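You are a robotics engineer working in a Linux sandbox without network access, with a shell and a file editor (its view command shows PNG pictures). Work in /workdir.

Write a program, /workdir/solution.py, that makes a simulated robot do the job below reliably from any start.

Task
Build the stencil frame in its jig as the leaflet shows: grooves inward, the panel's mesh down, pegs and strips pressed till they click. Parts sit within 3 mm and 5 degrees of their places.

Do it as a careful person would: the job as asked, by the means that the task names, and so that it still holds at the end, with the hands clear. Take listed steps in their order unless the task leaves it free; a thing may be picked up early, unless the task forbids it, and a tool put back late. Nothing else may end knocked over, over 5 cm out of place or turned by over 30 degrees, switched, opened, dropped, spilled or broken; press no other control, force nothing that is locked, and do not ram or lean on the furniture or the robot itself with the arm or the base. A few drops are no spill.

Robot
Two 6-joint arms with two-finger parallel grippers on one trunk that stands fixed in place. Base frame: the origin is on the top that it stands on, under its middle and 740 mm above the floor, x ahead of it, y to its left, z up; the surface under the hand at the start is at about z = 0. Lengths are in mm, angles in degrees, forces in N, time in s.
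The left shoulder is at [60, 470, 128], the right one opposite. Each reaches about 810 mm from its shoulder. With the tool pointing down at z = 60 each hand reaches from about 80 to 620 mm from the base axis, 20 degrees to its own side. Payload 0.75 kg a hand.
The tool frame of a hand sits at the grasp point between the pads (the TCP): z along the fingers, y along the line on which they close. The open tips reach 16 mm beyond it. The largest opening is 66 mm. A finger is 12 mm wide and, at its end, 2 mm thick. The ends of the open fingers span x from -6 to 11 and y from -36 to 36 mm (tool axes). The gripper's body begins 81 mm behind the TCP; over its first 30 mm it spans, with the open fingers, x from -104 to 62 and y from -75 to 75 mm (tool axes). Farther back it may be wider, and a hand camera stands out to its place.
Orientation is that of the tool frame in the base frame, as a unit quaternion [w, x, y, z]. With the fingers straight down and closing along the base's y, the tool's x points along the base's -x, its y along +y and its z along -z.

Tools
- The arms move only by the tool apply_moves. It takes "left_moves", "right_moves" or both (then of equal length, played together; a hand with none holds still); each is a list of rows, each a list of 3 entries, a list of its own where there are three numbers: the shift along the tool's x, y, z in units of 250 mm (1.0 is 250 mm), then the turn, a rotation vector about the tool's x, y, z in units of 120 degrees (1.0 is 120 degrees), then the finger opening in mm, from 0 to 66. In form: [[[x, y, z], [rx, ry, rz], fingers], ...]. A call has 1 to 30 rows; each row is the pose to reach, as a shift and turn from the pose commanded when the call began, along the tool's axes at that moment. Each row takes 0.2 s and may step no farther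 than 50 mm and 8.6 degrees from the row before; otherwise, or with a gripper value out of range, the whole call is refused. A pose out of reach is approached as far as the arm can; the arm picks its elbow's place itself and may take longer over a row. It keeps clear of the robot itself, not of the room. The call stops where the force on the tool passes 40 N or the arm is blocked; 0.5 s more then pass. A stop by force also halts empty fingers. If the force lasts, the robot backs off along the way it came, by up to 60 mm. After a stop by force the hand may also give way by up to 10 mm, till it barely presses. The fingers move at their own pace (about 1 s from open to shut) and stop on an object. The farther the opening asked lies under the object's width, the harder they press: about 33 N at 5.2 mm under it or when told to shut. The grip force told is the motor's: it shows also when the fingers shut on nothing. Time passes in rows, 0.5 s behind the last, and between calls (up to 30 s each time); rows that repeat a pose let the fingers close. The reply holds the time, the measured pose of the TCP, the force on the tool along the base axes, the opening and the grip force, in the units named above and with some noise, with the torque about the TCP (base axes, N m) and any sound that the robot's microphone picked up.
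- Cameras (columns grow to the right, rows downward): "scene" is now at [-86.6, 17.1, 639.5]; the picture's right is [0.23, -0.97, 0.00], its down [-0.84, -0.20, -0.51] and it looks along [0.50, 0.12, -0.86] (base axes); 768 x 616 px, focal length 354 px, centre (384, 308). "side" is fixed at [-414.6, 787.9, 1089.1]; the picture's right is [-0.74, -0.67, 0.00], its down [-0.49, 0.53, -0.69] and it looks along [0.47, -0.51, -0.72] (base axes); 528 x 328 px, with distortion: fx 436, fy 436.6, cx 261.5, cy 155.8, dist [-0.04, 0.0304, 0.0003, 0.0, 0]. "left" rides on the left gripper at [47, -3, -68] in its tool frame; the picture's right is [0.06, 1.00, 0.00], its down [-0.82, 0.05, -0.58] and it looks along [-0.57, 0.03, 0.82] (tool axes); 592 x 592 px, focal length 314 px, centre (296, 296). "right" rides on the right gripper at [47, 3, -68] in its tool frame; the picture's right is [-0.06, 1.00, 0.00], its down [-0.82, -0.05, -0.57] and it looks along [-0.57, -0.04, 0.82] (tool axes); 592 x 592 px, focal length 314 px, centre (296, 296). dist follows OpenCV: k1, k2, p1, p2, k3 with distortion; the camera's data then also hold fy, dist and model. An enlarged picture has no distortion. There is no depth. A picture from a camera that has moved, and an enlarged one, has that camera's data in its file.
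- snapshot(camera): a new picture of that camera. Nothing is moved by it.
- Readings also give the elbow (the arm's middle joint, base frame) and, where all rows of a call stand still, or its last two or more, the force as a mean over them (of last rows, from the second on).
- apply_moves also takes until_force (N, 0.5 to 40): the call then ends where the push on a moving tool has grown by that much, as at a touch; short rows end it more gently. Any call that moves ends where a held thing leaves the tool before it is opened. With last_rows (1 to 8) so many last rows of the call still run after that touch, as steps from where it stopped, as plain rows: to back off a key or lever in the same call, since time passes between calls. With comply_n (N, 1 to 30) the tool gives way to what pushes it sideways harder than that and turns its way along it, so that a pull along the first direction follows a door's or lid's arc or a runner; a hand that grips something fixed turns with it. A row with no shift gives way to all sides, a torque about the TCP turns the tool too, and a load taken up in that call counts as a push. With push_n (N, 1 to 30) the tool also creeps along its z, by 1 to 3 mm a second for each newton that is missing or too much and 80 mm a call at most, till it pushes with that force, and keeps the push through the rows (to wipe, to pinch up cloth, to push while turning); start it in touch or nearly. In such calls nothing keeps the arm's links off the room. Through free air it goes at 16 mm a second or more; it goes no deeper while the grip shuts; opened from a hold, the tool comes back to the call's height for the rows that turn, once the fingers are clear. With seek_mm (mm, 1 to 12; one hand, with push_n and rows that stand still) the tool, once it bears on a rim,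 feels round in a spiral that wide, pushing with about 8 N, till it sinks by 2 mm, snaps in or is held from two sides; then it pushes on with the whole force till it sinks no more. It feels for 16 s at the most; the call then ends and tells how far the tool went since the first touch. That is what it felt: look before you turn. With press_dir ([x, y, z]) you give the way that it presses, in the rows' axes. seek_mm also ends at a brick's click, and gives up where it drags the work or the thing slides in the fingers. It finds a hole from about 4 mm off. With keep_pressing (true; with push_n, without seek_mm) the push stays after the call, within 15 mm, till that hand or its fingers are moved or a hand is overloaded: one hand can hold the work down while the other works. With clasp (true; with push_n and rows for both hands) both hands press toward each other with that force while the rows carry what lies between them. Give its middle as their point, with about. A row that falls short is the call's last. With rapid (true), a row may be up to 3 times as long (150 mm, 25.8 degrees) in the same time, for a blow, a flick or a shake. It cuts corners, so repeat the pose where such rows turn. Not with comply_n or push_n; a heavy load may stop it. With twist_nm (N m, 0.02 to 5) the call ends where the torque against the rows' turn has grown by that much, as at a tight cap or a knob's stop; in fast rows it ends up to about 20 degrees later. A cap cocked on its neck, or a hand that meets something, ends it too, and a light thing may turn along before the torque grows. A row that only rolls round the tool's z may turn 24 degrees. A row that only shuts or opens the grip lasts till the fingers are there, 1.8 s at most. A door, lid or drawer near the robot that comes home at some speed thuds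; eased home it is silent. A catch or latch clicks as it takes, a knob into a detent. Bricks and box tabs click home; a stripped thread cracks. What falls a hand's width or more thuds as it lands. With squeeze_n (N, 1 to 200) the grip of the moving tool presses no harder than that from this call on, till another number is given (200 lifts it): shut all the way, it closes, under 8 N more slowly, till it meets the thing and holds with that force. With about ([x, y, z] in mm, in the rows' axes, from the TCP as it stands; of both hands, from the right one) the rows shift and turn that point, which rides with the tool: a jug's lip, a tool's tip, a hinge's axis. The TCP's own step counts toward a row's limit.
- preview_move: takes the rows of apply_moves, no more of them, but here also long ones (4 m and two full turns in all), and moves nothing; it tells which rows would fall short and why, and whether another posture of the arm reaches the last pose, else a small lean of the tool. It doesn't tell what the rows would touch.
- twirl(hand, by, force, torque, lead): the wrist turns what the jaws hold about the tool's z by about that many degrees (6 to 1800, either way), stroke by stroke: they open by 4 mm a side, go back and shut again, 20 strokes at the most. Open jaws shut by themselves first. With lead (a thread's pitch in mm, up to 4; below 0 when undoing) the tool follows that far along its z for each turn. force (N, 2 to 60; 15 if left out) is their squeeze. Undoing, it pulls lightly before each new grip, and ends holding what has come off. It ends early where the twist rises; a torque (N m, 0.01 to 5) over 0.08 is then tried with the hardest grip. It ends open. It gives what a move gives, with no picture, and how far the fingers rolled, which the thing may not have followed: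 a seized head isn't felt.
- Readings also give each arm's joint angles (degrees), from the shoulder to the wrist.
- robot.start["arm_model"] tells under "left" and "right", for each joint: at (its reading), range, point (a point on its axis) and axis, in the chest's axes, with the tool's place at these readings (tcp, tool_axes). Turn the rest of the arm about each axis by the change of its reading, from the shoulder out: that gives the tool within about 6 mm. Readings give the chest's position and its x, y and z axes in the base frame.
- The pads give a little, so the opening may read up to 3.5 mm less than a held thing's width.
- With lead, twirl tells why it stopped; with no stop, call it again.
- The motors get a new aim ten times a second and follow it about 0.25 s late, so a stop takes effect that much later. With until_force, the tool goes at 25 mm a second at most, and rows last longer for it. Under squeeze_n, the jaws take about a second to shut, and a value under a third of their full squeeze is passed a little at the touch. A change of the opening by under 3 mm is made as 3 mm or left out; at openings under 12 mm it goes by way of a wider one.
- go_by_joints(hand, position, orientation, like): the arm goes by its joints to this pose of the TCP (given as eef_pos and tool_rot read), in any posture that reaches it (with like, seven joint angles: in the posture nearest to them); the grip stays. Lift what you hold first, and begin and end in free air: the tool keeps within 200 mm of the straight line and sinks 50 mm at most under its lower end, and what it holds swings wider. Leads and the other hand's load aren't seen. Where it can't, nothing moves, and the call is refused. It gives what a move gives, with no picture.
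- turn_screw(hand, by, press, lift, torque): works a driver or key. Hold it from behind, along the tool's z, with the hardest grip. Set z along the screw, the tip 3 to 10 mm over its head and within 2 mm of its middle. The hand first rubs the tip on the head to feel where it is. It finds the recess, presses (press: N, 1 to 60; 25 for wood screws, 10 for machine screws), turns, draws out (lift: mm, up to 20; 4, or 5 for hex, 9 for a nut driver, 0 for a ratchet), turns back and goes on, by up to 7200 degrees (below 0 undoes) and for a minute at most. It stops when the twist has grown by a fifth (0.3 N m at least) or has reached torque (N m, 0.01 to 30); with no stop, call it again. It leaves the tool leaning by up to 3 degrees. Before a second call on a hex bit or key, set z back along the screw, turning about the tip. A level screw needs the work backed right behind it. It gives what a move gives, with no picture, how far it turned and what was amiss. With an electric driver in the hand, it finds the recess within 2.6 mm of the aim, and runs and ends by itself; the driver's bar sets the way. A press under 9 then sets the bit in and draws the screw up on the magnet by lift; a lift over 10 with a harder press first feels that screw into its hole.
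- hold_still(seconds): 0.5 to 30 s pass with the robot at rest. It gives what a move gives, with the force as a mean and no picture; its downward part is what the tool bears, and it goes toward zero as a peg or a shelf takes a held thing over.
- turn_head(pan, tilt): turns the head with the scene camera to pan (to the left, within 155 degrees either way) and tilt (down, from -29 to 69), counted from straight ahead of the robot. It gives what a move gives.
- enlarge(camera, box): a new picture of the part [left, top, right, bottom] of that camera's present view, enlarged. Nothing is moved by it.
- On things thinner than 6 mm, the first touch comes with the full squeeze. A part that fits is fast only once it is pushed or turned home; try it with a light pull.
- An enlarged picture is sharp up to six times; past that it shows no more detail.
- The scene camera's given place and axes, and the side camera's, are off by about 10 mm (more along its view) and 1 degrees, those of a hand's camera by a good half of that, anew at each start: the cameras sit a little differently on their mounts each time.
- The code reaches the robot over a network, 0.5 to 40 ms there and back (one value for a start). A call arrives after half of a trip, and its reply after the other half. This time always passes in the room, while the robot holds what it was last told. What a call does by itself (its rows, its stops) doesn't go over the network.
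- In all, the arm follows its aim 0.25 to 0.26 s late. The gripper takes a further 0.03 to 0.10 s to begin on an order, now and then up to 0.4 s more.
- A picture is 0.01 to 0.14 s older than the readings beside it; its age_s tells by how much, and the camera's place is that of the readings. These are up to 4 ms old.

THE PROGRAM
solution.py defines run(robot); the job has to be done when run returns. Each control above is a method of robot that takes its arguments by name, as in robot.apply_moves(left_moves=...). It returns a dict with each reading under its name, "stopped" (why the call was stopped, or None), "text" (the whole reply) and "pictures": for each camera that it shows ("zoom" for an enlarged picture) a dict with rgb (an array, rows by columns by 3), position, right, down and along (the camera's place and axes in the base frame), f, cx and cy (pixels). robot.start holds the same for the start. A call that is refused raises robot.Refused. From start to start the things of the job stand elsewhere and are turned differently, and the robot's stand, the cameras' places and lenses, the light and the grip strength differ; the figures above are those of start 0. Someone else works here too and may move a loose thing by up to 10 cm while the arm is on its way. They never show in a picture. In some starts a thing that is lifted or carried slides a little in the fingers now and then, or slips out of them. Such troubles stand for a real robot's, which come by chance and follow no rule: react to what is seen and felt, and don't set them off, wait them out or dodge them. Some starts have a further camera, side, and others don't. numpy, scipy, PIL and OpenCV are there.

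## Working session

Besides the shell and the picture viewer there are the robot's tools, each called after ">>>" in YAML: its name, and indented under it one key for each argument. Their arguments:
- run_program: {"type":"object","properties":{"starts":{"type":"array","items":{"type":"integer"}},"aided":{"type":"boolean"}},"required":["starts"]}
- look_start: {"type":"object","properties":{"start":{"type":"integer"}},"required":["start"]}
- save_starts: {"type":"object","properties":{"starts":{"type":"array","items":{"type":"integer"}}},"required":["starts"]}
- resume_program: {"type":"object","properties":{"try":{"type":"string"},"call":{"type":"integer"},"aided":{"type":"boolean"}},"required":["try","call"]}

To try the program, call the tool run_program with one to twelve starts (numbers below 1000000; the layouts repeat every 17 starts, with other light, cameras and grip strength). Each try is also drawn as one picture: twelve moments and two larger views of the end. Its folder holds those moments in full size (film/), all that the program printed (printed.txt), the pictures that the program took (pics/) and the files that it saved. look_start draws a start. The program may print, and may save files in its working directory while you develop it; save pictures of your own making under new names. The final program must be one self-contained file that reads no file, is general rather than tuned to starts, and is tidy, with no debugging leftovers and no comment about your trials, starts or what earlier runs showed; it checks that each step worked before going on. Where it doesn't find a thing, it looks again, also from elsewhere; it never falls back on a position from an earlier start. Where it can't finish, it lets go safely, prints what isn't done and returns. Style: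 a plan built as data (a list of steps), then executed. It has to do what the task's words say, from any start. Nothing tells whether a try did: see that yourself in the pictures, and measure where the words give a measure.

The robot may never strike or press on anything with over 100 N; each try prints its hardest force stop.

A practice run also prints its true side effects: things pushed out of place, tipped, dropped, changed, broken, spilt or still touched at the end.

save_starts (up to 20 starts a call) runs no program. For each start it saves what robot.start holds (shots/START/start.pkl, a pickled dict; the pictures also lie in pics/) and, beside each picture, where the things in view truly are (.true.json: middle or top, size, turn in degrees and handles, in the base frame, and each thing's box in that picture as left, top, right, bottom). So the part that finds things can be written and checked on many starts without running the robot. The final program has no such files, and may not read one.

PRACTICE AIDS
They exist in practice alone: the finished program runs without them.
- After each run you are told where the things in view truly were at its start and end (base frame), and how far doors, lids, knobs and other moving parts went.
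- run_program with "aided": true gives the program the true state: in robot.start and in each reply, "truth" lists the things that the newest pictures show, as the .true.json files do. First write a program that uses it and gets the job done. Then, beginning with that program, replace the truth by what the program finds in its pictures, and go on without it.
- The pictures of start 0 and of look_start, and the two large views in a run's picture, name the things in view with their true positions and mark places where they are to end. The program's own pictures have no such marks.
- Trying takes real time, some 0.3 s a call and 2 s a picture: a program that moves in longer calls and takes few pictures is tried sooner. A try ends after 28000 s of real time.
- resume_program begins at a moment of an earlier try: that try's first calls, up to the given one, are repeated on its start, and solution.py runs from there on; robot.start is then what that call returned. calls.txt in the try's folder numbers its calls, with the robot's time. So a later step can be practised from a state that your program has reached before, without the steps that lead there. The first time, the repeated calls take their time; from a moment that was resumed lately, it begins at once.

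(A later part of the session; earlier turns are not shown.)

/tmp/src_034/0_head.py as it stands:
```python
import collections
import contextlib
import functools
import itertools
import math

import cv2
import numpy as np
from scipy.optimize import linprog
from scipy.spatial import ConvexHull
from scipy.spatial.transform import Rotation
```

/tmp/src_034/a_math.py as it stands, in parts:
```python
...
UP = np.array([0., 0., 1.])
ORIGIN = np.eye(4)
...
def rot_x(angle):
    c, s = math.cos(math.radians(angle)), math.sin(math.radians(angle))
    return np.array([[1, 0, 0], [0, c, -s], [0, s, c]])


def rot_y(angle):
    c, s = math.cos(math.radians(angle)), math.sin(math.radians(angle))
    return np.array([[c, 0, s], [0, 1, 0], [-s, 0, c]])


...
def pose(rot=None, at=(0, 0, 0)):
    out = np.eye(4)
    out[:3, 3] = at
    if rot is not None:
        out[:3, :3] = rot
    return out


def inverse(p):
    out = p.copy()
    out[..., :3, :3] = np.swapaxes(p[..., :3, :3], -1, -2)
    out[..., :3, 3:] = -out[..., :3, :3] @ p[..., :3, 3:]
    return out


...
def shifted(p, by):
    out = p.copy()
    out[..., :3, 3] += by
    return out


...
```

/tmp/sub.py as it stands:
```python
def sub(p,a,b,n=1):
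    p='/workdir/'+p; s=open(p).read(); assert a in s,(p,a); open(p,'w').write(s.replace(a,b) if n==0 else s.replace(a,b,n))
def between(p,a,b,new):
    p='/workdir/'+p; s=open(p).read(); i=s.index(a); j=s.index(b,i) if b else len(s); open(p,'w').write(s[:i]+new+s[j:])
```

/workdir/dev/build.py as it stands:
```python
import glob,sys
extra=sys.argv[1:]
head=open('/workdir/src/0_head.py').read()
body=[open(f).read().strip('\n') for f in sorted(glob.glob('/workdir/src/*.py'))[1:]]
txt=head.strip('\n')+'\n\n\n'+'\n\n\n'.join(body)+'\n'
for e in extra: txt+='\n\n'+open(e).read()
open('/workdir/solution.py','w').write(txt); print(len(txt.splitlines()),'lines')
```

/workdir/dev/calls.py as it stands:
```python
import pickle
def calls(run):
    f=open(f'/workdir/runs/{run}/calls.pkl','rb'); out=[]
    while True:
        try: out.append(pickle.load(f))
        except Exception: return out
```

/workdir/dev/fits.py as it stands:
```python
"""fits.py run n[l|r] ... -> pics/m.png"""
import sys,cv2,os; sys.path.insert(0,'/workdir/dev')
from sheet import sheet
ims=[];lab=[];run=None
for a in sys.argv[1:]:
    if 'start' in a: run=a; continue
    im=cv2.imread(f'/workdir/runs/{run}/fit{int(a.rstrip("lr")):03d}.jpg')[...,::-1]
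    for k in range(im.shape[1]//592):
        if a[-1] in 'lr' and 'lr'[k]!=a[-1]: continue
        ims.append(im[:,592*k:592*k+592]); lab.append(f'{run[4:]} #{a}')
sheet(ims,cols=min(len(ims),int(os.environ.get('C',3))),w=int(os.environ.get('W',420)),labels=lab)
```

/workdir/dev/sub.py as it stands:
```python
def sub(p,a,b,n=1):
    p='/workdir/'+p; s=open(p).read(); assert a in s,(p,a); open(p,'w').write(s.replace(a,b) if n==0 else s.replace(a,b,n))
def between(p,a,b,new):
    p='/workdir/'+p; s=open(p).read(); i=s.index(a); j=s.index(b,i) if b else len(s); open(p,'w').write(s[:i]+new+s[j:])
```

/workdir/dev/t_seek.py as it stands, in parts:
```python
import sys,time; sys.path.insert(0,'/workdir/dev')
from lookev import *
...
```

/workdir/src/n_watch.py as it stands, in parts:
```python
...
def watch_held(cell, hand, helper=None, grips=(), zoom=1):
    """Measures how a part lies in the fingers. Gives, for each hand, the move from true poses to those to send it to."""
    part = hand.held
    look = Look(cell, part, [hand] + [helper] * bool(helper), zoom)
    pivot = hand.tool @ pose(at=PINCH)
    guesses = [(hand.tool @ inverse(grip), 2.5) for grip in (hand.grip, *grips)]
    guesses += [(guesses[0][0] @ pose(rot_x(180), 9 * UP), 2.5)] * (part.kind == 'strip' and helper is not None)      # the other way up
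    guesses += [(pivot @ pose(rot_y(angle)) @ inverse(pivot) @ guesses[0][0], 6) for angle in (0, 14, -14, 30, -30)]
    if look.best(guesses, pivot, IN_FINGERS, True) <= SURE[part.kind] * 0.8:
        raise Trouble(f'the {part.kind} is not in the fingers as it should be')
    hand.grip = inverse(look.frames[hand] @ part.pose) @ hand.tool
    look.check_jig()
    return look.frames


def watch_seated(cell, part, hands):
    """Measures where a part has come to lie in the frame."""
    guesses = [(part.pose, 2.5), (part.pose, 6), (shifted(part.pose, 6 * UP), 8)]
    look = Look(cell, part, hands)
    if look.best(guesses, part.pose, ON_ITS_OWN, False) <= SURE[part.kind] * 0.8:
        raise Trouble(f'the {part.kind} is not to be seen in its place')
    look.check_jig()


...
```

```bash
cd /workdir && cat > /tmp/e21.py <<'EOF'
import sys; sys.path.insert(0,'/workdir/dev')
from sub import sub
sub('src/n_watch.py','''    guesses += [(pivot @ pose(rot_y(angle)) @ inverse(pivot) @ guesses[0][0], 6) for angle in (0, 14, -14, 30, -30)]
''','''    slips = [ORIGIN, pose(at=-6 * pivot[2, :3] * (1, 0, 1))] + [pose(rot_y(angle)) for angle in (6, -6, 14, -14, 30, -30)]
    guesses += [(pivot @ slip @ inverse(pivot) @ guesses[0][0], 6) for slip in slips]
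''')
sub('src/n_watch.py','''    guesses = [(part.pose, 2.5), (part.pose, 6), (shifted(part.pose, 6 * UP), 8)]
''','''    tilts = [np.eye(3), rot_y(4), rot_y(-4), rot_x(6), rot_x(-6)]        # as if caught on a rim
    guesses = [(part.pose, 2.5), (part.pose, 6)] + [(part.pose @ pose(tilt, 6 * Z), 8) for tilt in tilts]
''')
EOF
python3 /tmp/e21.py; grep -v "there " runs/038_start171/out.txt | grep -B14 -A10 "TROUBLE" | cut -c1-200; grep -v "there " runs/038_start176/out.txt | awk '/STEP seat peg 4/{f=1} /STEP press peg 4/{f=0} f' | cut -c1-170
```

```text
    push left 5 [-1.81 -0.79  0.18] [2.2, -5.5, 10.2] False
    push left 9 [-2.09 -0.92 -2.53] [4.8, -10.1, 13.5] False
    pinned [-0.9  -0.56  3.38]
    drawn [-0.6   0.71  3.41]
STEP press peg 1 till it clicks 289 455.7 421
    push left 5 [-1.01 -1.    7.07] [-3.7, 7.2, 8.2] False
  HEARD 294 snap
    push left 9 [-1.73 -1.12  4.25] [5.1, -8.7, 17.7] True
    pressed True 0.25
STEP seat peg 2 296 467.1 421
  pick peg [379.96  -6.74  18.1 ] tilt 90.48 cost 10.53 [('right', 12.0, 26.0, 0), ('left', 18.0, 30.0, 60)]
    lying peg [ 0.17  0.26  0.64  0.   -0.45 -2.32] 0.71 #39@301
    reach 0.63 [-0.03 -0.62  0.09 -0.22 -0.1  -0.36]
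    close 12.0 0.0 25.6
TROUBLE seat peg 2 the fingers missed a peg 305 [('fit_part', 2677), ('pick_up', 2468), ('close_on', 2410)]
    slid 1 0.78 [-0.11 -0.1   0.01]
    slid 1 0.87 [ 0.11 -0.05  0.01]
    bars [1.4, 1.7]
  survey 5 [('panel', [-350, 148, 19], 0.82), ('strip', [355, -75, 20], 0.93), ('strip', [205, -5, 17], 0.87), ('strip', [231, -236, 7], 0.86), ('strip', [331, -202, 8], 0.83), ('strip', [470, -65, 8]
STEP seat peg 2 316 494.9 439
  pick peg [ 363.08 -178.61    8.99] tilt 91.81 cost 10.7 [('right', 12.0, 26.0, 15), ('left', 18.0, 30.0, 71)]
    lying peg [ 0.35  0.37 -0.35  0.18  0.83  1.09] 0.83 #40@319
    reach 0.48 [-0.43  0.22  0.16 -0.07  0.68 -0.04]
    close 12.0 10.8 32.7
    fit [-0.28  0.04  0.33 -0.66 -0.35 -0.35] [(37, 0.83)] cam 0.0 rest 0 0.0 #41@326
STEP seat peg 4 369 607.2 388
  pick peg [ 373.73 -176.69   14.98] tilt 178.96 cost inf []
    lying peg [ 0.15  0.29 -0.62 -0.99  0.24  0.19] 0.77 #38@372
    reach 1.06 [-0.62 -0.86 -0.14  0.02  0.1   0.09]
    close 7.8 6.3 33.0
    fit [-0.06  0.38  0.93  0.7   0.55  0.03] [(18, 0.95)] cam 0.0 rest 0 0.0 #39@379
    fit [-0.05  0.38  0.9   0.72  0.57  0.04] [(18, 0.95)] cam 0.0 rest 0 0.0 #40@379
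    fit [ -0.05   0.38   0.9    0.73 -13.37   0.01] [(18, 0.95)] cam 0.0 rest 0 0.0 #41@379
    fit [-0.05  0.39  0.91  0.7  14.5   0.06] [(19, 0.95)] cam 0.0 rest 0 0.0 #42@379
    fit [ 6.29  0.28 -4.18  4.2  -0.46 -0.04] [(71, 0.3)] cam 0.0 rest 0 0.0 #43@379
    fit [ 1.07  0.42 -0.77  1.67 -6.84  0.69] [(23, 0.45)] cam 0.0 rest 0 0.0 #44@379
  plan right inf inf 1 None
TROUBLE seat peg 4 a peg cannot be brought to its place 379 [('fit_part', 2682), ('bring', 2662)]
    fit [-0.14  0.11  0.25 -0.86  0.02 -0.13] [(19, 0.97)] cam 0.0 rest 0 0.0 #45@381
  set down peg [-198.79 -108.3    25.5 ] [-0.  0. -1.]
    slid 1 0.8 [-0.14 -0.04  0.03]
    slid 1 0.85 [-0.04 -0.06  0.  ]
    bars []
  survey 7 [('panel', [-332, 133, 19], 0.75), ('strip', [235, 19, 20], 0.9), ('strip', [230, -232, 8], 0.87), ('strip', [375, -95, 16], 0.77), ('strip', [468, -170, 8], 0
STEP seat peg 4 395 657.1 432
  pick peg [-199.13 -108.58   26.98] tilt 179.91 cost 6.9 [('left', 7.8, 21.8, 0), ('right', 18.0, 30.0, 83)]
    lying peg [ -0.47  -0.94  -2.97   0.9   -0.69 129.61] 0.62 #46@397
    reach 0.82 [-0.7  -0.42 -0.39 -0.3   0.68 -0.07]
    close 7.8 6.6 33.2
    fit [-0.62 -0.01  0.42 -0.78  1.64  0.  ] [(63, 0.8)] cam 0.0 rest 0 0.0 #47@405
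  plan left inf 5.23 1 [('left', 6.6, 178), ('right', 18.0, 0)]
    fit [ 0.55  0.01 -1.15 -0.1  -0.28 -0.  ] [(63, 0.86), (39, 0.71)] cam 0.12 rest 0 0.0 #48@414
    reach 0.81 [-0.67  0.46 -0.15 -0.22 -0.02 -0.38]
    close 18.0 16.1 33.1
    fit [-0.48  0.47  1.46  1.04 -0.14  0.  ] [(29, 0.72), (80, 0.74)] cam 0.17 rest 0 0.0 #49@422
  plan right 1.4 -0.6 1 [('right', 16.1, 1)]
    helper 263.59
    fit [ 0.19  0.18 -0.55 -0.24 -1.49 -0.01] [(28, 0.85), (40, 0.95)] cam 0.36 rest 674 0.78 #50@431
    bars []
    hover 1.2 [-0.13  0.71 -0.45 -0.04  0.01  1.08]
    enter -4.03 [ 1.16 -0.11 13.97 -0.48 -0.63  1.49] [ 1.32 -0.19]
    lower 0.9 [ 0.23 -0.49  0.25 -0.25 -0.08 -0.02]
    push right 5 [ 0.66 -0.39  1.16] [1.3, 2.5, 11.3] False
    push right 9 [ 1.14 -0.5  -0.44] [4.0, 4.0, 13.8] False
    pinned [ 1.35 -0.92  5.73]
    drawn [-0.33  0.9   5.9 ]
```

```bash
cd /workdir && grep -h "^    close" runs/029*/out.txt runs/03[0348]*/out.txt | awk '{k=$2; n[k]++; if ($3<k-5||$3<1||$3>k+3) m[k]++} END{for(k in n) print k,n[k],m[k]+0}'; grep -H "missed a peg" runs/02*/out.txt runs/03*/out.txt | cut -c1-100; cat > /tmp/t2.py <<'EOF'
import sys; sys.path.insert(0,'/workdir/dev')
from calls import calls
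C=calls(sys.argv[1])
for i in range(int(sys.argv[2]),int(sys.argv[3])):
    n,k,r=C[i]; h=sys.argv[4]
    print(i,n[:6],r.get('clock'),r.get(h+'_eef_pos'),r.get(h+'_grip_width'),r.get(h+'_ft_force'),r.get('heard'),[(t['centre'],t['yaw'],t['tilt']) for t in r.get('truth') or [] if sys.argv[5] in t['name'] and abs(t['centre'][0]-float(sys.argv[6]))<60 and abs(t['centre'][1]-float(sys.argv[7]))<60])
EOF
python3 /tmp/t2.py 038_start171 300 312 right peg 350 -300; sed -n 1,75p src/k_grasp.py; grep -A1 "bars \[1.4, 1.7\]" runs/038_start171/out.txt | tail -1 | cut -c300-800;  C=1 W=600 python3 dev/fits.py 038_start171 39
```

```text
7.8 108 0
10.5 58 0
18.0 175 0
20.0 1 0
23.0 285 0
5.2 2 0
8.0 20 0
12.0 32 2
34.0 223 2
runs/029_start143/out.txt:TROUBLE seat peg 4 the fingers missed a peg 443 [('fit_part', 2598), ('pic
runs/038_start171/out.txt:TROUBLE seat peg 2 the fingers missed a peg 305 [('fit_part', 2677), ('pic
300 apply_ 479.8 [366.4, -288.6, 93.8] 26.0 [2.2, 0.8, 4.7] None [([363.0, -300.0, 18.0], -23.0, 92)]
301 snapsh None None None None None [([363.0, -300.0, 18.0], -23.0, 92)]
302 apply_ 481.6 [366.0, -287.7, 59.4] 26.0 [1.6, 0.9, 4.5] None [([363.0, -300.0, 18.0], -23.0, 92)]
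303 apply_ 483.1 [365.2, -288.2, 40.6] 26.0 [1.6, 0.7, 6.0] None [([363.0, -300.0, 18.0], -23.0, 92)]
304 apply_ 484.8 [366.8, -287.2, 45.5] 0.0 [-0.6, -1.3, 12.3] None [([365.0, -297.0, 24.0], 38.0, 123)]
305 apply_ 486.8 [366.9, -287.2, 45.7] 26.0 [2.2, 0.5, 0.5] None [([364.0, -304.0, 18.0], -31.0, 92)]
306 apply_ 488.8 [368.1, -286.5, 101.7] 26.0 [1.1, 0.2, -6.3] None [([364.0, -304.0, 18.0], -31.0, 92)]
307 apply_ 493.6 [334.2, -515.4, 279.5] 26.0 [0.4, -0.5, -5.3] None [([364.0, -304.0, 18.0], -31.0, 92)]
308 apply_ 494.9 [312.1, -536.5, 301.2] 26.0 [1.2, 0.5, -7.3] None [([364.0, -304.0, 18.0], -31.0, 92)]
309 enlarg None None None None None [([364.0, -304.0, 18.0], -31.0, 92)]
310 enlarg None None None None None [([364.0, -304.0, 18.0], -31.0, 92)]
311 enlarg None None None None None [([364.0, -304.0, 18.0], -31.0, 92)]
# ---------------------------------------------------------------- ways of holding the parts

PINCH = np.array([3.5, 0, 11])      # the middle of the pads' ends, in the tool's axes
TIP_ROOM = 0.7                      # what is to stay free under the fingers
LEEWAY = 2.5                        # what may be missing from the usual margins where nothing better is to be had
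X, Y, Z = np.eye(3)


def bar_pinches(reach):
    places = list(itertools.product(range(-reach, reach + 1, 25), (1, -1)))
    return ([((x, 0, -side), Y, -side * Z, 45, 34, abs(x) / 50) for x, side in places]
            + [((x, 0, 6 * side), Y, -side * Z, 0, 34, 5 + abs(x) / 25) for x, side in places]
            + [((x, -1.25 - 1.25 * side, 11 * side), Y, -side * Z, 0, 31.5 - 2.5 * side, 9 + abs(x) / 25) for x, side in places]
            + [((x, 8 * side, 0), Z, -side * Y, 45, 20, 1 + abs(x) / 50) for x, side in places])


# Where the pads meet, the axis they close along, the way they come, how far that may lean, width, cost.
PINCHES = {
    'long bar': bar_pinches(75),
    'short bar': bar_pinches(50),
    'panel': [((x, 64.25, 7), Y, -Z, 45, 10.5, abs(x) / 50) for x in (-60, -30, 0, 30, 60)]
    + [((94.25, y, 7), X, -Z, 45, 10.5, 1 + abs(y) / 50) for y in (-30, 0, 30)],
    'peg': [((0, 0, 9.5), Y, -Z, 120, 18, 0), ((0, 0, -8), Y, Z, 120, 7.8, 0.3), ((2, 0, -7), Y, -X, 30, 7.8, 1.5),
            ((10, 0, 9), Z, -X, 0, 12, 3.2), ((1, 0, 0), Z, -X, 0, 30, 2.5)],
    'strip': [((x, 0, z), Y, -Z, 60, 23, abs(x) / 30 + (z - 5.5) / 2) for x in (-22, -11, 0, 11, 22) for z in (5.5, 7.5)]
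    + [((x, 0, 5.5), Y, -Z, 45, 23, 5) for x in (-30, 30)]
    + [((x, 0, 1.5), Y, Z, 60, 23, 0.5 + abs(x) / 30) for x in (-22, 0, 22)]
    + [((x, 0, -5.5), Y, Z, 45, 5.2, 1 + abs(x) / 30) for x in (-18, 0, 18)]
    + [((x, 10, 4.5), Z, -Y, 30, 8, 1 + abs(x) / 30) for x in (-22, -11, 0, 11, 22)]}
SYMMETRY = {'long bar': 1, 'short bar': 1, 'panel': 2, 'strip': 2, 'peg': 24}       # turns about z that change nothing


def alike(kind):
    return np.array([pose(rot_z(360 * i / SYMMETRY[kind])) for i in range(SYMMETRY[kind])])


def grippers_apart(tools, opening, other_opening):
    """The room between a gripper at each of some poses and another one at the origin; palms count as larger."""
    room = apart(tools, opening, [(PALM, ORIGIN)]).min(0) - 8
    fingers, palm = apart(tools, opening, [(fingers_at(round(other_opening) * 10), ORIGIN)])
    return np.min([room, fingers, palm - 8], 0)


class Grasps:
    """The tool's poses in a part's frame by which it can be held; those that its symmetry makes alike are adjacent."""

    def __init__(self, kind):
        shape, rows = SHAPES[kind], []
        for place, axis, way, lean, width, cost in PINCHES[kind]:
            for angle, spin in itertools.product(range(-lean, lean + 1, 15), (0,) if kind == 'peg' and lean > 90 else (0, 180)):
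                grip = pose(np.c_[np.cross(axis, way), axis, way] @ rot_y(angle) @ rot_z(spin), place) @ pose(at=-PINCH)
                skin = carry(inverse(grip), shape.skin(4))
                if PALM.distance(skin).min() > 8 and fingers_at(round(width) * 10 + 60).distance(skin).min() > 0.9:
                    rows += [(turned @ grip, width, cost) for turned in alike(kind)]
        self.kind = kind
        self.grips, self.widths, self.costs = (np.array(column) for column in zip(*rows))

    def hold(self, hand, index):
        return Hold(hand, self.grips[index], self.widths[index], self.widths[index] + TAKING_ROOM, None)

    def best_alike(self, costs):
        copies = SYMMETRY[self.kind]
        return np.repeat(costs.reshape(-1, copies).min(1), copies)


GRASPS = {kind: Grasps(kind) for kind in KIT}


def strain(arm, tools, leeway=0):
    """A cost for coming near the limits of the joints, at some poses and on the way there."""
    spare = np.minimum(joint_room(arm.joints(tools)), joint_room(arm.joints(tools @ back(STAND_BACK))) + 3)
    return np.where(spare > 5 - leeway, 10 / np.clip(spare, 2, 25), np.inf)


def standing(hand, tools, widths, room, leeway=0):
6), ('peg', [380, -6, 19], 0.65)]
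```

View /workdir/pics/m.png

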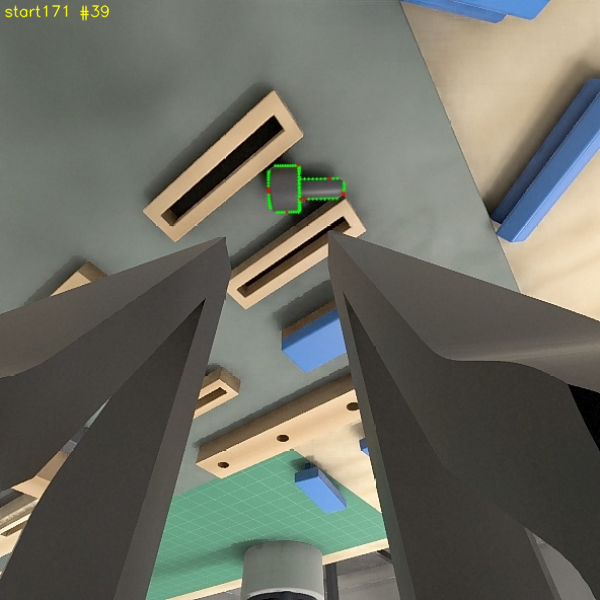

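```bash
cd /workdir && python3 dev/final.py /tmp/x.py && python3 dev/build.py exp/log.py
```

```text
2840 lines; longest 148
unused local panel_guesses {'bodies'}
unused local slot_guesses {'bodies'}
unused local stick_guesses {'bodies'}
undefined set()
2925 lines
```

>>> run_program:
  starts: [177,178,179,180,181,182,183,184]
  aided: true

```text
start 177: the program ran to its end; ended at 1249 s after 739 calls; force stops 0; side effects: none; picture: runs/039_start177/film.png
truly, at the start (base frame, mm): long frame bar middle [199.0, 389.0, 18.0], turned -98.0 degrees; short frame bar middle [448.0, -215.0, 19.0], turned -90.0 degrees; long frame bar middle [299.0, 380.0, 19.0], turned -90.0 degrees; short frame bar middle [583.0, -227.0, 15.0], turned 137.0 degrees; stencil panel middle [457.0, 473.0, 19.0], turned -165.0 degrees; corner peg middle [138.0, -144.0, 9.0], turned -116.0 degrees; corner peg middle [406.0, -364.0, 12.0], turned -89.0 degrees; corner peg middle [261.0, -351.0, 18.0], turned -144.0 degrees; corner peg middle [274.0, -293.0, 18.0], turned -40.0 degrees; locking strip middle [295.0, -155.0, 21.0], turned -90.0 degrees; locking strip middle [325.0, -381.0, 14.0], turned 64.0 degrees; locking strip middle [170.0, -260.0, 8.0], turned -142.0 degrees; locking strip middle [342.0, -275.0, 21.0], turned -90.0 degrees; locking strip middle [389.0, -155.0, 21.0], turned -90.0 degrees; locking strip middle [184.0, -386.0, 9.0], turned -37.0 degrees; frame jig middle [370.0, 80.0, 21.0], turned -90.0 degrees
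truly, at the end (base frame, mm): long frame bar middle [453.0, 80.0, 33.0], turned 90.0 degrees; short frame bar middle [371.0, -32.0, 33.0], turned 0.0 degrees; long frame bar middle [287.0, 81.0, 33.0], turned -90.0 degrees; short frame bar middle [370.0, 194.0, 33.0], turned 180.0 degrees; stencil panel middle [371.0, 80.0, 33.0], turned 90.0 degrees; corner peg middle [453.0, 193.0, 40.0], turned 90.0 degrees; corner peg middle [287.0, -32.0, 40.0], turned 132.0 degrees; corner peg middle [454.0, -33.0, 41.0], turned -80.0 degrees; corner peg middle [286.0, 194.0, 40.0], turned 80.0 degrees; locking strip middle [448.0, 125.0, 44.0], turned 90.0 degrees; locking strip middle [292.0, 36.0, 44.0], turned -90.0 degrees; locking strip middle [370.0, 189.0, 44.0], turned 179.0 degrees; locking strip middle [371.0, -27.0, 44.0], turned 0.0 degrees; locking strip middle [292.0, 126.0, 44.0], turned 90.0 degrees; locking strip middle [448.0, 35.0, 44.0], turned -90.0 degrees
The frame is built.

start 178: the program ran to its end; ended at 1286 s after 775 calls; force stops 0; side effects: none; picture: runs/039_start178/film.png
truly, at the start (base frame, mm): long frame bar middle [210.0, 359.0, 19.0], turned -87.0 degrees; short frame bar middle [471.0, -205.0, 19.0], turned 81.0 degrees; long frame bar middle [299.0, 380.0, 19.0], turned -90.0 degrees; short frame bar middle [554.0, -295.0, 16.0], turned 79.0 degrees; stencil panel middle [450.0, 463.0, 19.0], turned 131.0 degrees; corner peg middle [135.0, -126.0, 9.0], turned -47.0 degrees; corner peg middle [243.0, -394.0, 9.0], turned -33.0 degrees; corner peg middle [150.0, -346.0, 8.0], turned 145.0 degrees; corner peg middle [259.0, -278.0, 18.0], turned -148.0 degrees; locking strip middle [295.0,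 -155.0, 21.0], turned -90.0 degrees; locking strip middle [295.0, -353.0, 18.0], turned 71.0 degrees; locking strip middle [184.0, -312.0, 12.0], turned -93.0 degrees; locking strip middle [182.0, -203.0, 8.0], turned 95.0 degrees; locking strip middle [397.0, -376.0, 14.0], turned 116.0 degrees; locking strip middle [389.0, -275.0, 21.0], turned -90.0 degrees; frame jig middle [370.0, 80.0, 21.0], turned -90.0 degrees
truly, at the end (base frame, mm): long frame bar middle [454.0, 80.0, 33.0], turned 90.0 degrees; short frame bar middle [371.0, -33.0, 33.0], turned 0.0 degrees; long frame bar middle [288.0, 80.0, 33.0], turned -90.0 degrees; short frame bar middle [370.0, 193.0, 33.0], turned -180.0 degrees; stencil panel middle [372.0, 80.0, 33.0], turned -90.0 degrees; corner peg middle [288.0, -33.0, 40.0], turned -126.0 degrees; corner peg middle [454.0, 193.0, 40.0], turned 79.0 degrees; corner peg middle [454.0, -33.0, 40.0], turned 9.0 degrees; corner peg middle [288.0, 193.0, 40.0], turned 153.0 degrees; locking strip middle [293.0, 125.0, 44.0], turned 90.0 degrees; locking strip middle [293.0, 35.0, 44.0], turned 90.0 degrees; locking strip middle [449.0, 125.0, 44.0], turned -90.0 degrees; locking strip middle [370.0, 188.0, 44.0], turned -180.0 degrees; locking strip middle [449.0, 35.0, 44.0], turned -90.0 degrees; locking strip middle [371.0, -28.0, 44.0], turned 180.0 degrees
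seat peg 3: a peg is no longer where it was
The frame is built.

start 179: the program ran to its end; ended at 1202 s after 717 calls; force stops 0; side effects: none; picture: runs/039_start179/film.png
truly, at the start (base frame, mm): long frame bar middle [235.0, 380.0, 19.0], turned -90.0 degrees; short frame bar middle [448.0, -215.0, 19.0], turned -90.0 degrees; long frame bar middle [299.0, 380.0, 19.0], turned -90.0 degrees; short frame bar middle [554.0, -246.0, 15.0], turned 98.0 degrees; stencil panel middle [445.0, 440.0, 19.0], turned 97.0 degrees; corner peg middle [226.0, -79.0, 18.0], turned -80.0 degrees; corner peg middle [396.0, -95.0, 18.0], turned -117.0 degrees; corner peg middle [328.0, -352.0, 18.0], turned 44.0 degrees; corner peg middle [229.0, -328.0, 18.0], turned -82.0 degrees; locking strip middle [157.0, -145.0, 9.0], turned 72.0 degrees; locking strip middle [142.0, -242.0, 9.0], turned -138.0 degrees; locking strip middle [148.0, -350.0, 9.0], turned 153.0 degrees; locking strip middle [307.0, -201.0, 17.0], turned 7.0 degrees; locking strip middle [399.0, -209.0, 20.0], turned -98.0 degrees; locking strip middle [252.0, -389.0, 8.0], turned -146.0 degrees; frame jig middle [370.0, 80.0, 21.0], turned -90.0 degrees
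truly, at the end (base frame, mm): long frame bar middle [453.0, 81.0, 33.0], turned 90.0 degrees; short frame bar middle [371.0, -33.0, 33.0], turned 1.0 degrees; long frame bar middle [287.0, 79.0, 33.0], turned -90.0 degrees; short frame bar middle [369.0, 193.0, 33.0], turned -179.0 degrees; stencil panel middle [370.0, 81.0, 33.0], turned -90.0 degrees; corner peg middle [287.0, -34.0, 40.0], turned -158.0 degrees; corner peg middle [453.0, 194.0, 40.0], turned 105.0 degrees; corner peg middle [454.0, -32.0, 40.0], turned -115.0 degrees; corner peg middle [286.0, 192.0, 41.0], turned 99.0 degrees; locking strip middle [370.0, -28.0, 44.0], turned -179.0 degrees; locking strip middle [292.0, 34.0, 44.0], turned -90.0 degrees; locking strip middle [448.0, 36.0, 44.0], turned 90.0 degrees; locking strip middle [369.0, 188.0, 44.0], turned 0.0 degrees; locking strip middle [292.0, 124.0, 44.0], turned -89.0 degrees; locking strip middle [448.0, 126.0, 44.0], turned 90.0 degrees
The frame is built.

start 180: the program ran to its end; ended at 1240 s after 736 calls; force stops 0; side effects: none; picture: runs/039_start180/film.png
truly, at the start (base frame, mm): long frame bar middle [235.0, 380.0, 19.0], turned -90.0 degrees; short frame bar middle [448.0, -215.0, 19.0], turned -90.0 degrees; long frame bar middle [299.0, 380.0, 19.0], turned -90.0 degrees; short frame bar middle [609.0, -256.0, 10.0], turned -78.0 degrees; stencil panel middle [457.0, 463.0, 19.0], turned 96.0 degrees; corner peg middle [183.0, -72.0, 8.0], turned -153.0 degrees; corner peg middle [309.0, -324.0, 18.0], turned -96.0 degrees; corner peg middle [246.0, -376.0, 8.0], turned 126.0 degrees; corner peg middle [275.0, -235.0, 18.0], turned 128.0 degrees; locking strip middle [174.0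, -120.0, 9.0], turned -159.0 degrees; locking strip middle [154.0, -213.0, 9.0], turned 134.0 degrees; locking strip middle [342.0, -155.0, 21.0], turned -90.0 degrees; locking strip middle [180.0, -355.0, 9.0], turned -43.0 degrees; locking strip middle [389.0, -155.0, 21.0], turned -90.0 degrees; locking strip middle [499.0, -320.0, 18.0], turned 76.0 degrees; frame jig middle [370.0, 80.0, 21.0], turned -90.0 degrees
truly, at the end (base frame, mm): long frame bar middle [452.0, 80.0, 33.0], turned 90.0 degrees; short frame bar middle [369.0, -33.0, 33.0], turned 1.0 degrees; long frame bar middle [287.0, 79.0, 33.0], turned -90.0 degrees; short frame bar middle [370.0, 193.0, 33.0], turned -180.0 degrees; stencil panel middle [369.0, 80.0, 33.0], turned 90.0 degrees; corner peg middle [287.0, 192.0, 41.0], turned -120.0 degrees; corner peg middle [452.0, -33.0, 40.0], turned -86.0 degrees; corner peg middle [286.0, -34.0, 40.0], turned -126.0 degrees; corner peg middle [453.0, 193.0, 40.0], turned 80.0 degrees; locking strip middle [292.0, 34.0, 44.0], turned -90.0 degrees; locking strip middle [369.0, -28.0, 44.0], turned 1.0 degrees; locking strip middle [292.0, 124.0, 44.0], turned 90.0 degrees; locking strip middle [447.0, 35.0, 44.0], turned 90.0 degrees; locking strip middle [370.0, 188.0, 44.0], turned -180.0 degrees; locking strip middle [448.0, 125.0, 44.0], turned -91.0 degrees
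seat panel 1: the panel has slipped in the fingers
seat strip 4: something is in the way of a strip
The frame is built.

start 181: the program ran to its end; ended at 1284 s after 773 calls; force stops 1, the hardest at 40 N; side effects: none; picture: runs/039_start181/film.png
truly, at the start (base frame, mm): long frame bar middle [222.0, 404.0, 19.0], turned -90.0 degrees; short frame bar middle [448.0, -215.0, 19.0], turned -90.0 degrees; long frame bar middle [299.0, 380.0, 19.0], turned -90.0 degrees; short frame bar middle [510.0, -215.0, 19.0], turned -90.0 degrees; stencil panel middle [490.0, 461.0, 19.0], turned 152.0 degrees; corner peg middle [175.0, -105.0, 9.0], turned -3.0 degrees; corner peg middle [190.0, -340.0, 9.0], turned 105.0 degrees; corner peg middle [178.0, -282.0, 9.0], turned 173.0 degrees; corner peg middle [226.0, -381.0, 8.0], turned -46.0 degrees; locking strip middle [149.0, -114.0, 9.0], turned -58.0 degrees; locking strip middle [341.0, -216.0, 18.0], turned -180.0 degrees; locking strip middle [315.0, -103.0, 17.0], turned 8.0 degrees; locking strip middle [289.0, -389.0, 9.0], turned 146.0 degrees; locking strip middle [580.0, -182.0, 9.0], turned 126.0 degrees; locking strip middle [396.0, -347.0, 18.0], turned 89.0 degrees; frame jig middle [370.0, 80.0, 21.0], turned -90.0 degrees
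truly, at the end (base frame, mm): long frame bar middle [453.0, 79.0, 33.0], turned 90.0 degrees; short frame bar middle [370.0, -34.0, 33.0], turned 0.0 degrees; long frame bar middle [286.0, 80.0, 33.0], turned -90.0 degrees; short frame bar middle [370.0, 193.0, 33.0], turned 180.0 degrees; stencil panel middle [369.0, 81.0, 33.0], turned 89.0 degrees; corner peg middle [286.0, 193.0, 41.0], turned -111.0 degrees; corner peg middle [453.0, -34.0, 40.0], turned -92.0 degrees; corner peg middle [452.0, 192.0, 40.0], turned -99.0 degrees; corner peg middle [286.0, -33.0, 40.0], turned -150.0 degrees; locking strip middle [448.0, 124.0, 44.0], turned -90.0 degrees; locking strip middle [291.0, 125.0, 44.0], turned 91.0 degrees; locking strip middle [369.0, 188.0, 44.0], turned -1.0 degrees; locking strip middle [291.0, 35.0, 44.0], turned 90.0 degrees; locking strip middle [448.0, 34.0, 44.0], turned 90.0 degrees; locking strip middle [370.0, -29.0, 44.0], turned 0.0 degrees
seat peg 2: a bar seems to have been pushed out of its place
The frame is built.

start 182: the program ran to its end; ended at 1500 s after 882 calls; force stops 0; side effects: none; picture: runs/039_start182/film.png
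truly, at the start (base frame, mm): long frame bar middle [229.0, 452.0, 19.0], turned 100.0 degrees; short frame bar middle [448.0, -215.0, 19.0], turned -90.0 degrees; long frame bar middle [299.0, 380.0, 19.0], turned -90.0 degrees; short frame bar middle [510.0, -215.0, 19.0], turned -90.0 degrees; stencil panel middle [409.0, 460.0, 19.0], turned -89.0 degrees; corner peg middle [184.0, -104.0, 15.0], turned -175.0 degrees; corner peg middle [554.0, -225.0, 9.0], turned 110.0 degrees; corner peg middle [170.0, -348.0, 8.0], turned -9.0 degrees; corner peg middle [346.0, -215.0, 18.0], turned -6.0 degrees; locking strip middle [295.0, -155.0, 21.0], turned -90.0 degrees; locking strip middle [223.0, -390.0, 8.0], turned -47.0 degrees; locking strip middle [365.0, -118.0, 18.0], turned 91.0 degrees; locking strip middle [165.0, -250.0, 9.0], turned -165.0 degrees; locking strip middle [313.0, -380.0, 8.0], turned 12.0 degrees; locking strip middle [578.0, -172.0, 9.0], turned -177.0 degrees; frame jig middle [370.0, 80.0, 21.0], turned -90.0 degrees
truly, at the end (base frame, mm): long frame bar middle [452.0, 81.0, 33.0], turned 91.0 degrees; short frame bar middle [371.0, -32.0, 33.0], turned 0.0 degrees; long frame bar middle [287.0, 81.0, 33.0], turned -90.0 degrees; short frame bar middle [369.0, 194.0, 33.0], turned 180.0 degrees; stencil panel middle [370.0, 81.0, 33.0], turned 91.0 degrees; corner peg middle [451.0, 194.0, 40.0], turned -121.0 degrees; corner peg middle [286.0, 194.0, 40.0], turned 92.0 degrees; corner peg middle [288.0, -32.0, 41.0], turned -148.0 degrees; corner peg middle [453.0, -32.0, 40.0], turned 41.0 degrees; locking strip middle [371.0, -27.0, 44.0], turned 0.0 degrees; locking strip middle [447.0, 126.0, 44.0], turned 90.0 degrees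; locking strip middle [292.0, 126.0, 44.0], turned -90.0 degrees; locking strip middle [292.0, 36.0, 44.0], turned -90.0 degrees; locking strip middle [369.0, 189.0, 44.0], turned 0.0 degrees; locking strip middle [448.0, 36.0, 44.0], turned -89.0 degrees
seat peg 2: a bar seems to have been pushed out of its place
The frame is built.

start 183: the program ran to its end; ended at 1242 s after 735 calls; force stops 1, the hardest at 40 N; side effects: none; picture: runs/039_start183/film.png
truly, at the start (base frame, mm): long frame bar middle [235.0, 480.0, 19.0], turned -90.0 degrees; short frame bar middle [448.0, -115.0, 19.0], turned -90.0 degrees; long frame bar middle [299.0, 480.0, 19.0], turned -90.0 degrees; short frame bar middle [510.0, -115.0, 19.0], turned -90.0 degrees; stencil panel middle [539.0, 493.0, 19.0], turned 168.0 degrees; corner peg middle [150.0, -11.0, 9.0], turned 45.0 degrees; corner peg middle [188.0, -97.0, 9.0], turned -176.0 degrees; corner peg middle [394.0, -282.0, 8.0], turned -125.0 degrees; corner peg middle [570.0, -133.0, 15.0], turned -20.0 degrees; locking strip middle [295.0, -55.0, 21.0], turned -90.0 degrees; locking strip middle [138.0, -156.0, 9.0], turned 44.0 degrees; locking strip middle [194.0, -174.0, 8.0], turned 96.0 degrees; locking strip middle [157.0, -250.0, 9.0], turned -177.0 degrees; locking strip middle [321.0, -286.0, 8.0], turned 151.0 degrees; locking strip middle [389.0, -175.0, 21.0], turned -90.0 degrees; frame jig middle [370.0, 180.0, 21.0], turned -90.0 degrees
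truly, at the end (base frame, mm): long frame bar middle [287.0, 181.0, 33.0], turned -90.0 degrees; short frame bar middle [370.0, 67.0, 33.0], turned 0.0 degrees; long frame bar middle [453.0, 180.0, 33.0], turned 90.0 degrees; short frame bar middle [369.0, 294.0, 33.0], turned 180.0 degrees; stencil panel middle [370.0, 179.0, 33.0], turned 90.0 degrees; corner peg middle [288.0, 68.0, 40.0], turned 63.0 degrees; corner peg middle [453.0, 67.0, 41.0], turned -109.0 degrees; corner peg middle [286.0, 294.0, 40.0], turned 9.0 degrees; corner peg middle [452.0, 293.0, 40.0], turned 19.0 degrees; locking strip middle [448.0, 135.0, 44.0], turned -90.0 degrees; locking strip middle [292.0, 136.0, 44.0], turned -90.0 degrees; locking strip middle [369.0, 289.0, 44.0], turned 180.0 degrees; locking strip middle [370.0, 72.0, 44.0], turned -180.0 degrees; locking strip middle [292.0, 226.0, 44.0], turned -90.0 degrees; locking strip middle [448.0, 225.0, 44.0], turned -91.0 degrees
The frame is built.

start 184: the program ran to its end; ended at 1283 s after 762 calls; force stops 0; side effects: none; picture: runs/039_start184/film.png
truly, at the start (base frame, mm): long frame bar middle [117.0, 273.0, 10.0], turned 73.0 degrees; short frame bar middle [455.0, -294.0, 19.0], turned -93.0 degrees; long frame bar middle [299.0, 280.0, 19.0], turned -90.0 degrees; short frame bar middle [577.0, -346.0, 15.0], turned 52.0 degrees; stencil panel middle [460.0, 367.0, 19.0], turned 111.0 degrees; corner peg middle [169.0, -246.0, 9.0], turned -115.0 degrees; corner peg middle [388.0, -463.0, 12.0], turned -179.0 degrees; corner peg middle [192.0, -437.0, 15.0], turned -33.0 degrees; corner peg middle [277.0, -431.0, 18.0], turned 119.0 degrees; locking strip middle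 [264.0, -231.0, 18.0], turned -83.0 degrees; locking strip middle [142.0, -337.0, 9.0], turned 71.0 degrees; locking strip middle [288.0, -323.0, 17.0], turned -148.0 degrees; locking strip middle [255.0, -491.0, 9.0], turned 109.0 degrees; locking strip middle [389.0, -255.0, 21.0], turned -90.0 degrees; locking strip middle [389.0, -375.0, 21.0], turned -90.0 degrees
truly, at the end (base frame, mm): long frame bar middle [453.0, -20.0, 33.0], turned 90.0 degrees; short frame bar middle [371.0, -134.0, 33.0], turned 0.0 degrees; long frame bar middle [287.0, -21.0, 33.0], turned -90.0 degrees; short frame bar middle [369.0, 93.0, 33.0], turned 180.0 degrees; stencil panel middle [370.0, -21.0, 33.0], turned -90.0 degrees; corner peg middle [452.0, 93.0, 40.0], turned 154.0 degrees; corner peg middle [287.0, -134.0, 40.0], turned 149.0 degrees; corner peg middle [454.0, -133.0, 40.0], turned -101.0 degrees; corner peg middle [286.0, 92.0, 40.0], turned 79.0 degrees; locking strip middle [369.0, 88.0, 44.0], turned -180.0 degrees; locking strip middle [292.0, 24.0, 44.0], turned -89.0 degrees; locking strip middle [448.0, 25.0, 44.0], turned -90.0 degrees; locking strip middle [448.0, -65.0, 44.0], turned -89.0 degrees; locking strip middle [371.0, -129.0, 44.0], turned 180.0 degrees; locking strip middle [292.0, -66.0, 44.0], turned 91.0 degrees
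The frame is built.
```

```bash
cd /workdir && ls && ls runs 2>/dev/null | tail -20; ls dev
```

```text
dev
exp
pics
runs
shots
solution.py
src
start0
035_start169
035_start170
036_start170
037_start170
038_start164
038_start168
038_start171
038_start172
038_start173
038_start174
038_start175
038_start176
039_start177
039_start178
039_start179
039_start180
039_start181
039_start182
039_start183
039_start184
__pycache__
armdata.pkl
armdata.py
armfit.py
armfit2.py
barpos.py
body.pkl
body.py
build.py
calls.py
chains.py
chaos_replay.py
drift.py
dry.py
dumplying.py
dumpviews.py
ends.py
final.py
fits.py
geom.py
geomfit.py
heads_018_start0.pkl
heads_018_start6.pkl
judge.py
kin0.py
layouts.pkl
load.py
lookev.py
looks.py
mkcells.py
mounts.py
panelrect.pkl
play.py
plot.py
rdry.py
replay.py
routes.py
sheet.py
shorts.py
station.pkl
stats.py
stiff.py
sub.py
t_bars.py
t_cal.py
t_end.py
t_lying.py
t_plan.py
t_seek.py
t_slid.py
t_survey.py
truthlog.py
views.py
```

```bash
cd /workdir && for r in 039_start181 039_start182; do echo == $r; f=$(ls runs/$r/out.txt runs/$r/printed.txt 2>/dev/null | head -1); grep -n -B10 -A8 TROUBLE $f | cut -c1-220 | head -70; done
```

```text
== 039_start181
135-    fit [ 0.34 -0.   -0.53 -0.38 -0.43 -0.17] [(21, 0.84), (59, 0.82)] cam 0.36 rest 465 0.55 #38@263
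136-    seek bar short bar 0 0.45 0.72 40 [ 0.47 -0.36 -1.39] [ 4.22 -0.41 -1.52]
137-    seek bar short bar 1 0.58 0.59 267.11 [ 0.82  0.57 -1.  ] [ 0.63  0.65 -1.05]
138-    reach 0.55 [ 0.09  0.08  0.55 -0.37  0.14 -0.03]
139-    close 18.0 16.3 33.2
140-    fit [ 0.46  0.2  -0.71 -1.64  0.22  0.  ] [(33, 0.86), (78, 0.64)] cam 0.38 rest 0 0.0 #39@270
141-  plan right 1.4 -0.6 1 [('right', 16.3, 2)]
142-    helper 250.99
143-    fit [-0.   -0.08 -0.04 -0.48  0.97 -0.  ] [(34, 0.83), (39, 0.77)] cam 0.44 rest 702 0.77 #40@280
144-    bars [1.1, 5.4]
145:TROUBLE seat peg 2 a bar seems to have been pushed out of its place 280 [('fit_part', 2710), ('bring', 2687), ('seat', 2624)]
146-    fit [-0.56 -0.06  0.85  2.06  1.44 -0.02] [(34, 0.86)] cam 0.22 rest 337 0.8 #41@283
147-  set down peg [  67.32 -209.1    16.5 ] [ 0. -0.  1.]
148-    slid 1 0.78 [-0.17 -0.02  0.01]
149-    slid 1 0.88 [ 0.11 -0.04  0.01]
150-    there panel None 0.67 [-0.11  0.08 -0.09 -0.01 -0.    0.01]
151-    there strip None 0.88 [ 0.11  0.27 -0.4   0.09  0.03  0.1 ]
152-    there strip None 0.77 [ 0.08 -0.05  0.06 -0.07  0.61  0.49]
153-    there strip None 0.74 [ 0.14  0.16 -0.25 -0.01 -0.07  0.01]
== 039_start182
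127-  pick peg [295.39 -24.23  17.98] tilt 92.1 cost 6.51 [('right', 18.0, 32.0, 32)]
128-    lying peg [ 1.27  0.22 -0.72  0.58 -0.61 -0.22] 0.8 #31@290
129-    reach 0.94 [-0.31 -0.88 -0.49  0.18  0.15  0.07]
130-    close 18.0 16.3 32.7
131-    fit [-0.1   0.09 -0.02 -1.09  1.43  0.5 ] [(56, 0.97)] cam 0.0 rest 0 0.0 #32@297
132-  plan right 4.13 2.13 0 [('right', 16.3, 62)]
133-    helper 192.55
134-    fit [ 0.04  0.09 -0.3   0.5  -1.2  -0.2 ] [(55, 0.88), (43, 0.95)] cam 0.53 rest 410 0.82 #33@304
135-    seek bar short bar 1 0.45 0.46 406.35 [-8.71 -0.22  0.82] [-9.95 -0.35  1.27]
136-    bars [0.3, 4.0]
137:TROUBLE seat peg 2 a bar seems to have been pushed out of its place 304 [('fit_part', 2710), ('bring', 2687), ('seat', 2624)]
138-    fit [-0.24 -0.13  0.77 -0.37  1.47  0.14] [(56, 0.91)] cam 0.72 rest 162 0.81 #34@307
139-    seek bar short bar 1 0.43 0.47 406.35 [ 1.27 -0.41 -2.57] [-10.03  -1.81   1.13]
140-  set down peg [  12.5  -218.22    9.23] [-0.96 -0.01  0.29]
141-    slid 1 0.77 [-0.13  0.01  0.03]
142-    slid 1 0.86 [ 0.1  -0.05  0.01]
143-    there panel None 0.83 [-0.13  0.11 -0.17 -0.02  0.01  0.01]
144-    there strip None 0.87 [ 0.04  0.09 -0.1   0.06  0.01  0.01]
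145-    there strip None 0.83 [-0.06 -0.03  0.06  0.01 -0.04  0.  ]
```

```bash
cd /workdir && for r in 039_start180 039_start181 039_start183; do echo == $r; f=$(ls runs/$r/out.txt runs/$r/printed.txt 2>/dev/null | head -1); grep -n -B4 -A3 STOP $f | cut -c1-220 | head -40; done; cat dev/truthlog.py
```

```text
== 039_start180
200-    reach 0.89 [ 0.74  0.    0.89 -0.01 -0.08 -0.08]
201-    close 10.5 10.2 33.3
202-    fit [-0.16  0.13  0.16  2.19  0.11 -0.12] [(156, 0.86)] cam 0.0 rest 0 0.0 #42@398
203-  plan left 1.5 -6.5 0 [('left', 10.2, 2)]
204:  STOP 399 stopped in row 9 (left hand): the held thing left the tool; the commanded pose is now the measu
205-TROUBLE seat panel 1 the panel has slipped in the fingers 399 [('fit_part', 2710), ('bring', 2687), ('seat', 2598), ('travel', 1832), ('follow', 886), ('send', 875)]
206-    slid 1 0.75 [-0.1  -0.09  0.03]
207-    slid 1 0.79 [ 0.05 -0.09  0.01]
== 039_start181
389-    enter -0.72 [-0.27 -0.79  8.28 -0.63  0.3  -0.15] [-0.29 -0.88]
390-    push right 5 [-0.2  -0.96  4.22] [2.2, 6.0, 13.9] False
391-    push right 9 [-0.02 -0.87  4.21] [7.5, 17.4, 22.5] False
392-    push right 13 [-0.02 -0.87  4.21] [-1.8, -2.9, 20.5] False
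393:  STOP 642 stopped in row 4 (right hand): the force on the tool passed its limit at 40 N (the readings are
394-    push right 17 [-0.29 -1.03  3.99] [-3.2, -8.4, 0.3] False
395-    fit [ 0.06  0.02 -0.13 -0.16 -0.66  0.07] [(77, 0.96), (88, 0.63)] cam 0.9 rest 376 0.86 #103@646
396-    bars []
== 039_start183
286-    bars []
287-    hover 1.17 [ 0.14  0.57 -0.5  -0.01 -0.07 -0.01]
288-    enter -2.31 [-0.38  0.05  6.69 -0.21  0.12 -0.02] [-0.42  0.03]
289-    push left 5 [-1.22 -0.54 -1.86] [11.3, -9.4, 13.7] False
290:  STOP 570 stopped in row 3 (left hand): the force on the tool passed its limit at 40 N (the readings are 
291-    fit [ 0.05  0.01  0.51  2.22 -0.09 -0.26] [(85, 0.94), (105, 0.73)] cam 0.37 rest 393 0.91 #80@572
292-    level 2.89
293-STEP press strip 3 till it clicks 574 956.4 443
"""truthlog.py RUN WORD a b: changes of the true places in an aided run."""
import pickle,sys
f=open(f'/workdir/runs/{sys.argv[1]}/calls.pkl','rb'); i=0; seen=set()
while True:
    try: n,k,r=pickle.load(f)
    except Exception: break
    if isinstance(r,dict):
        if int(sys.argv[3])<=i<=int(sys.argv[4]):
            now=[(t['name'].split()[0],*[round(x,1) for x in t['centre']],t['yaw'],t['tilt']) for t in r.get('truth') or [] if any(w in t['name'] for w in sys.argv[2].split(',')) and abs(t['centre'][0]-370)<100 and t['centre'][2]>20]
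            new=[x for x in now if x not in seen]
            if new: print(i,n[:5],*new)
            if now: seen=set(now)
        i+=1
```

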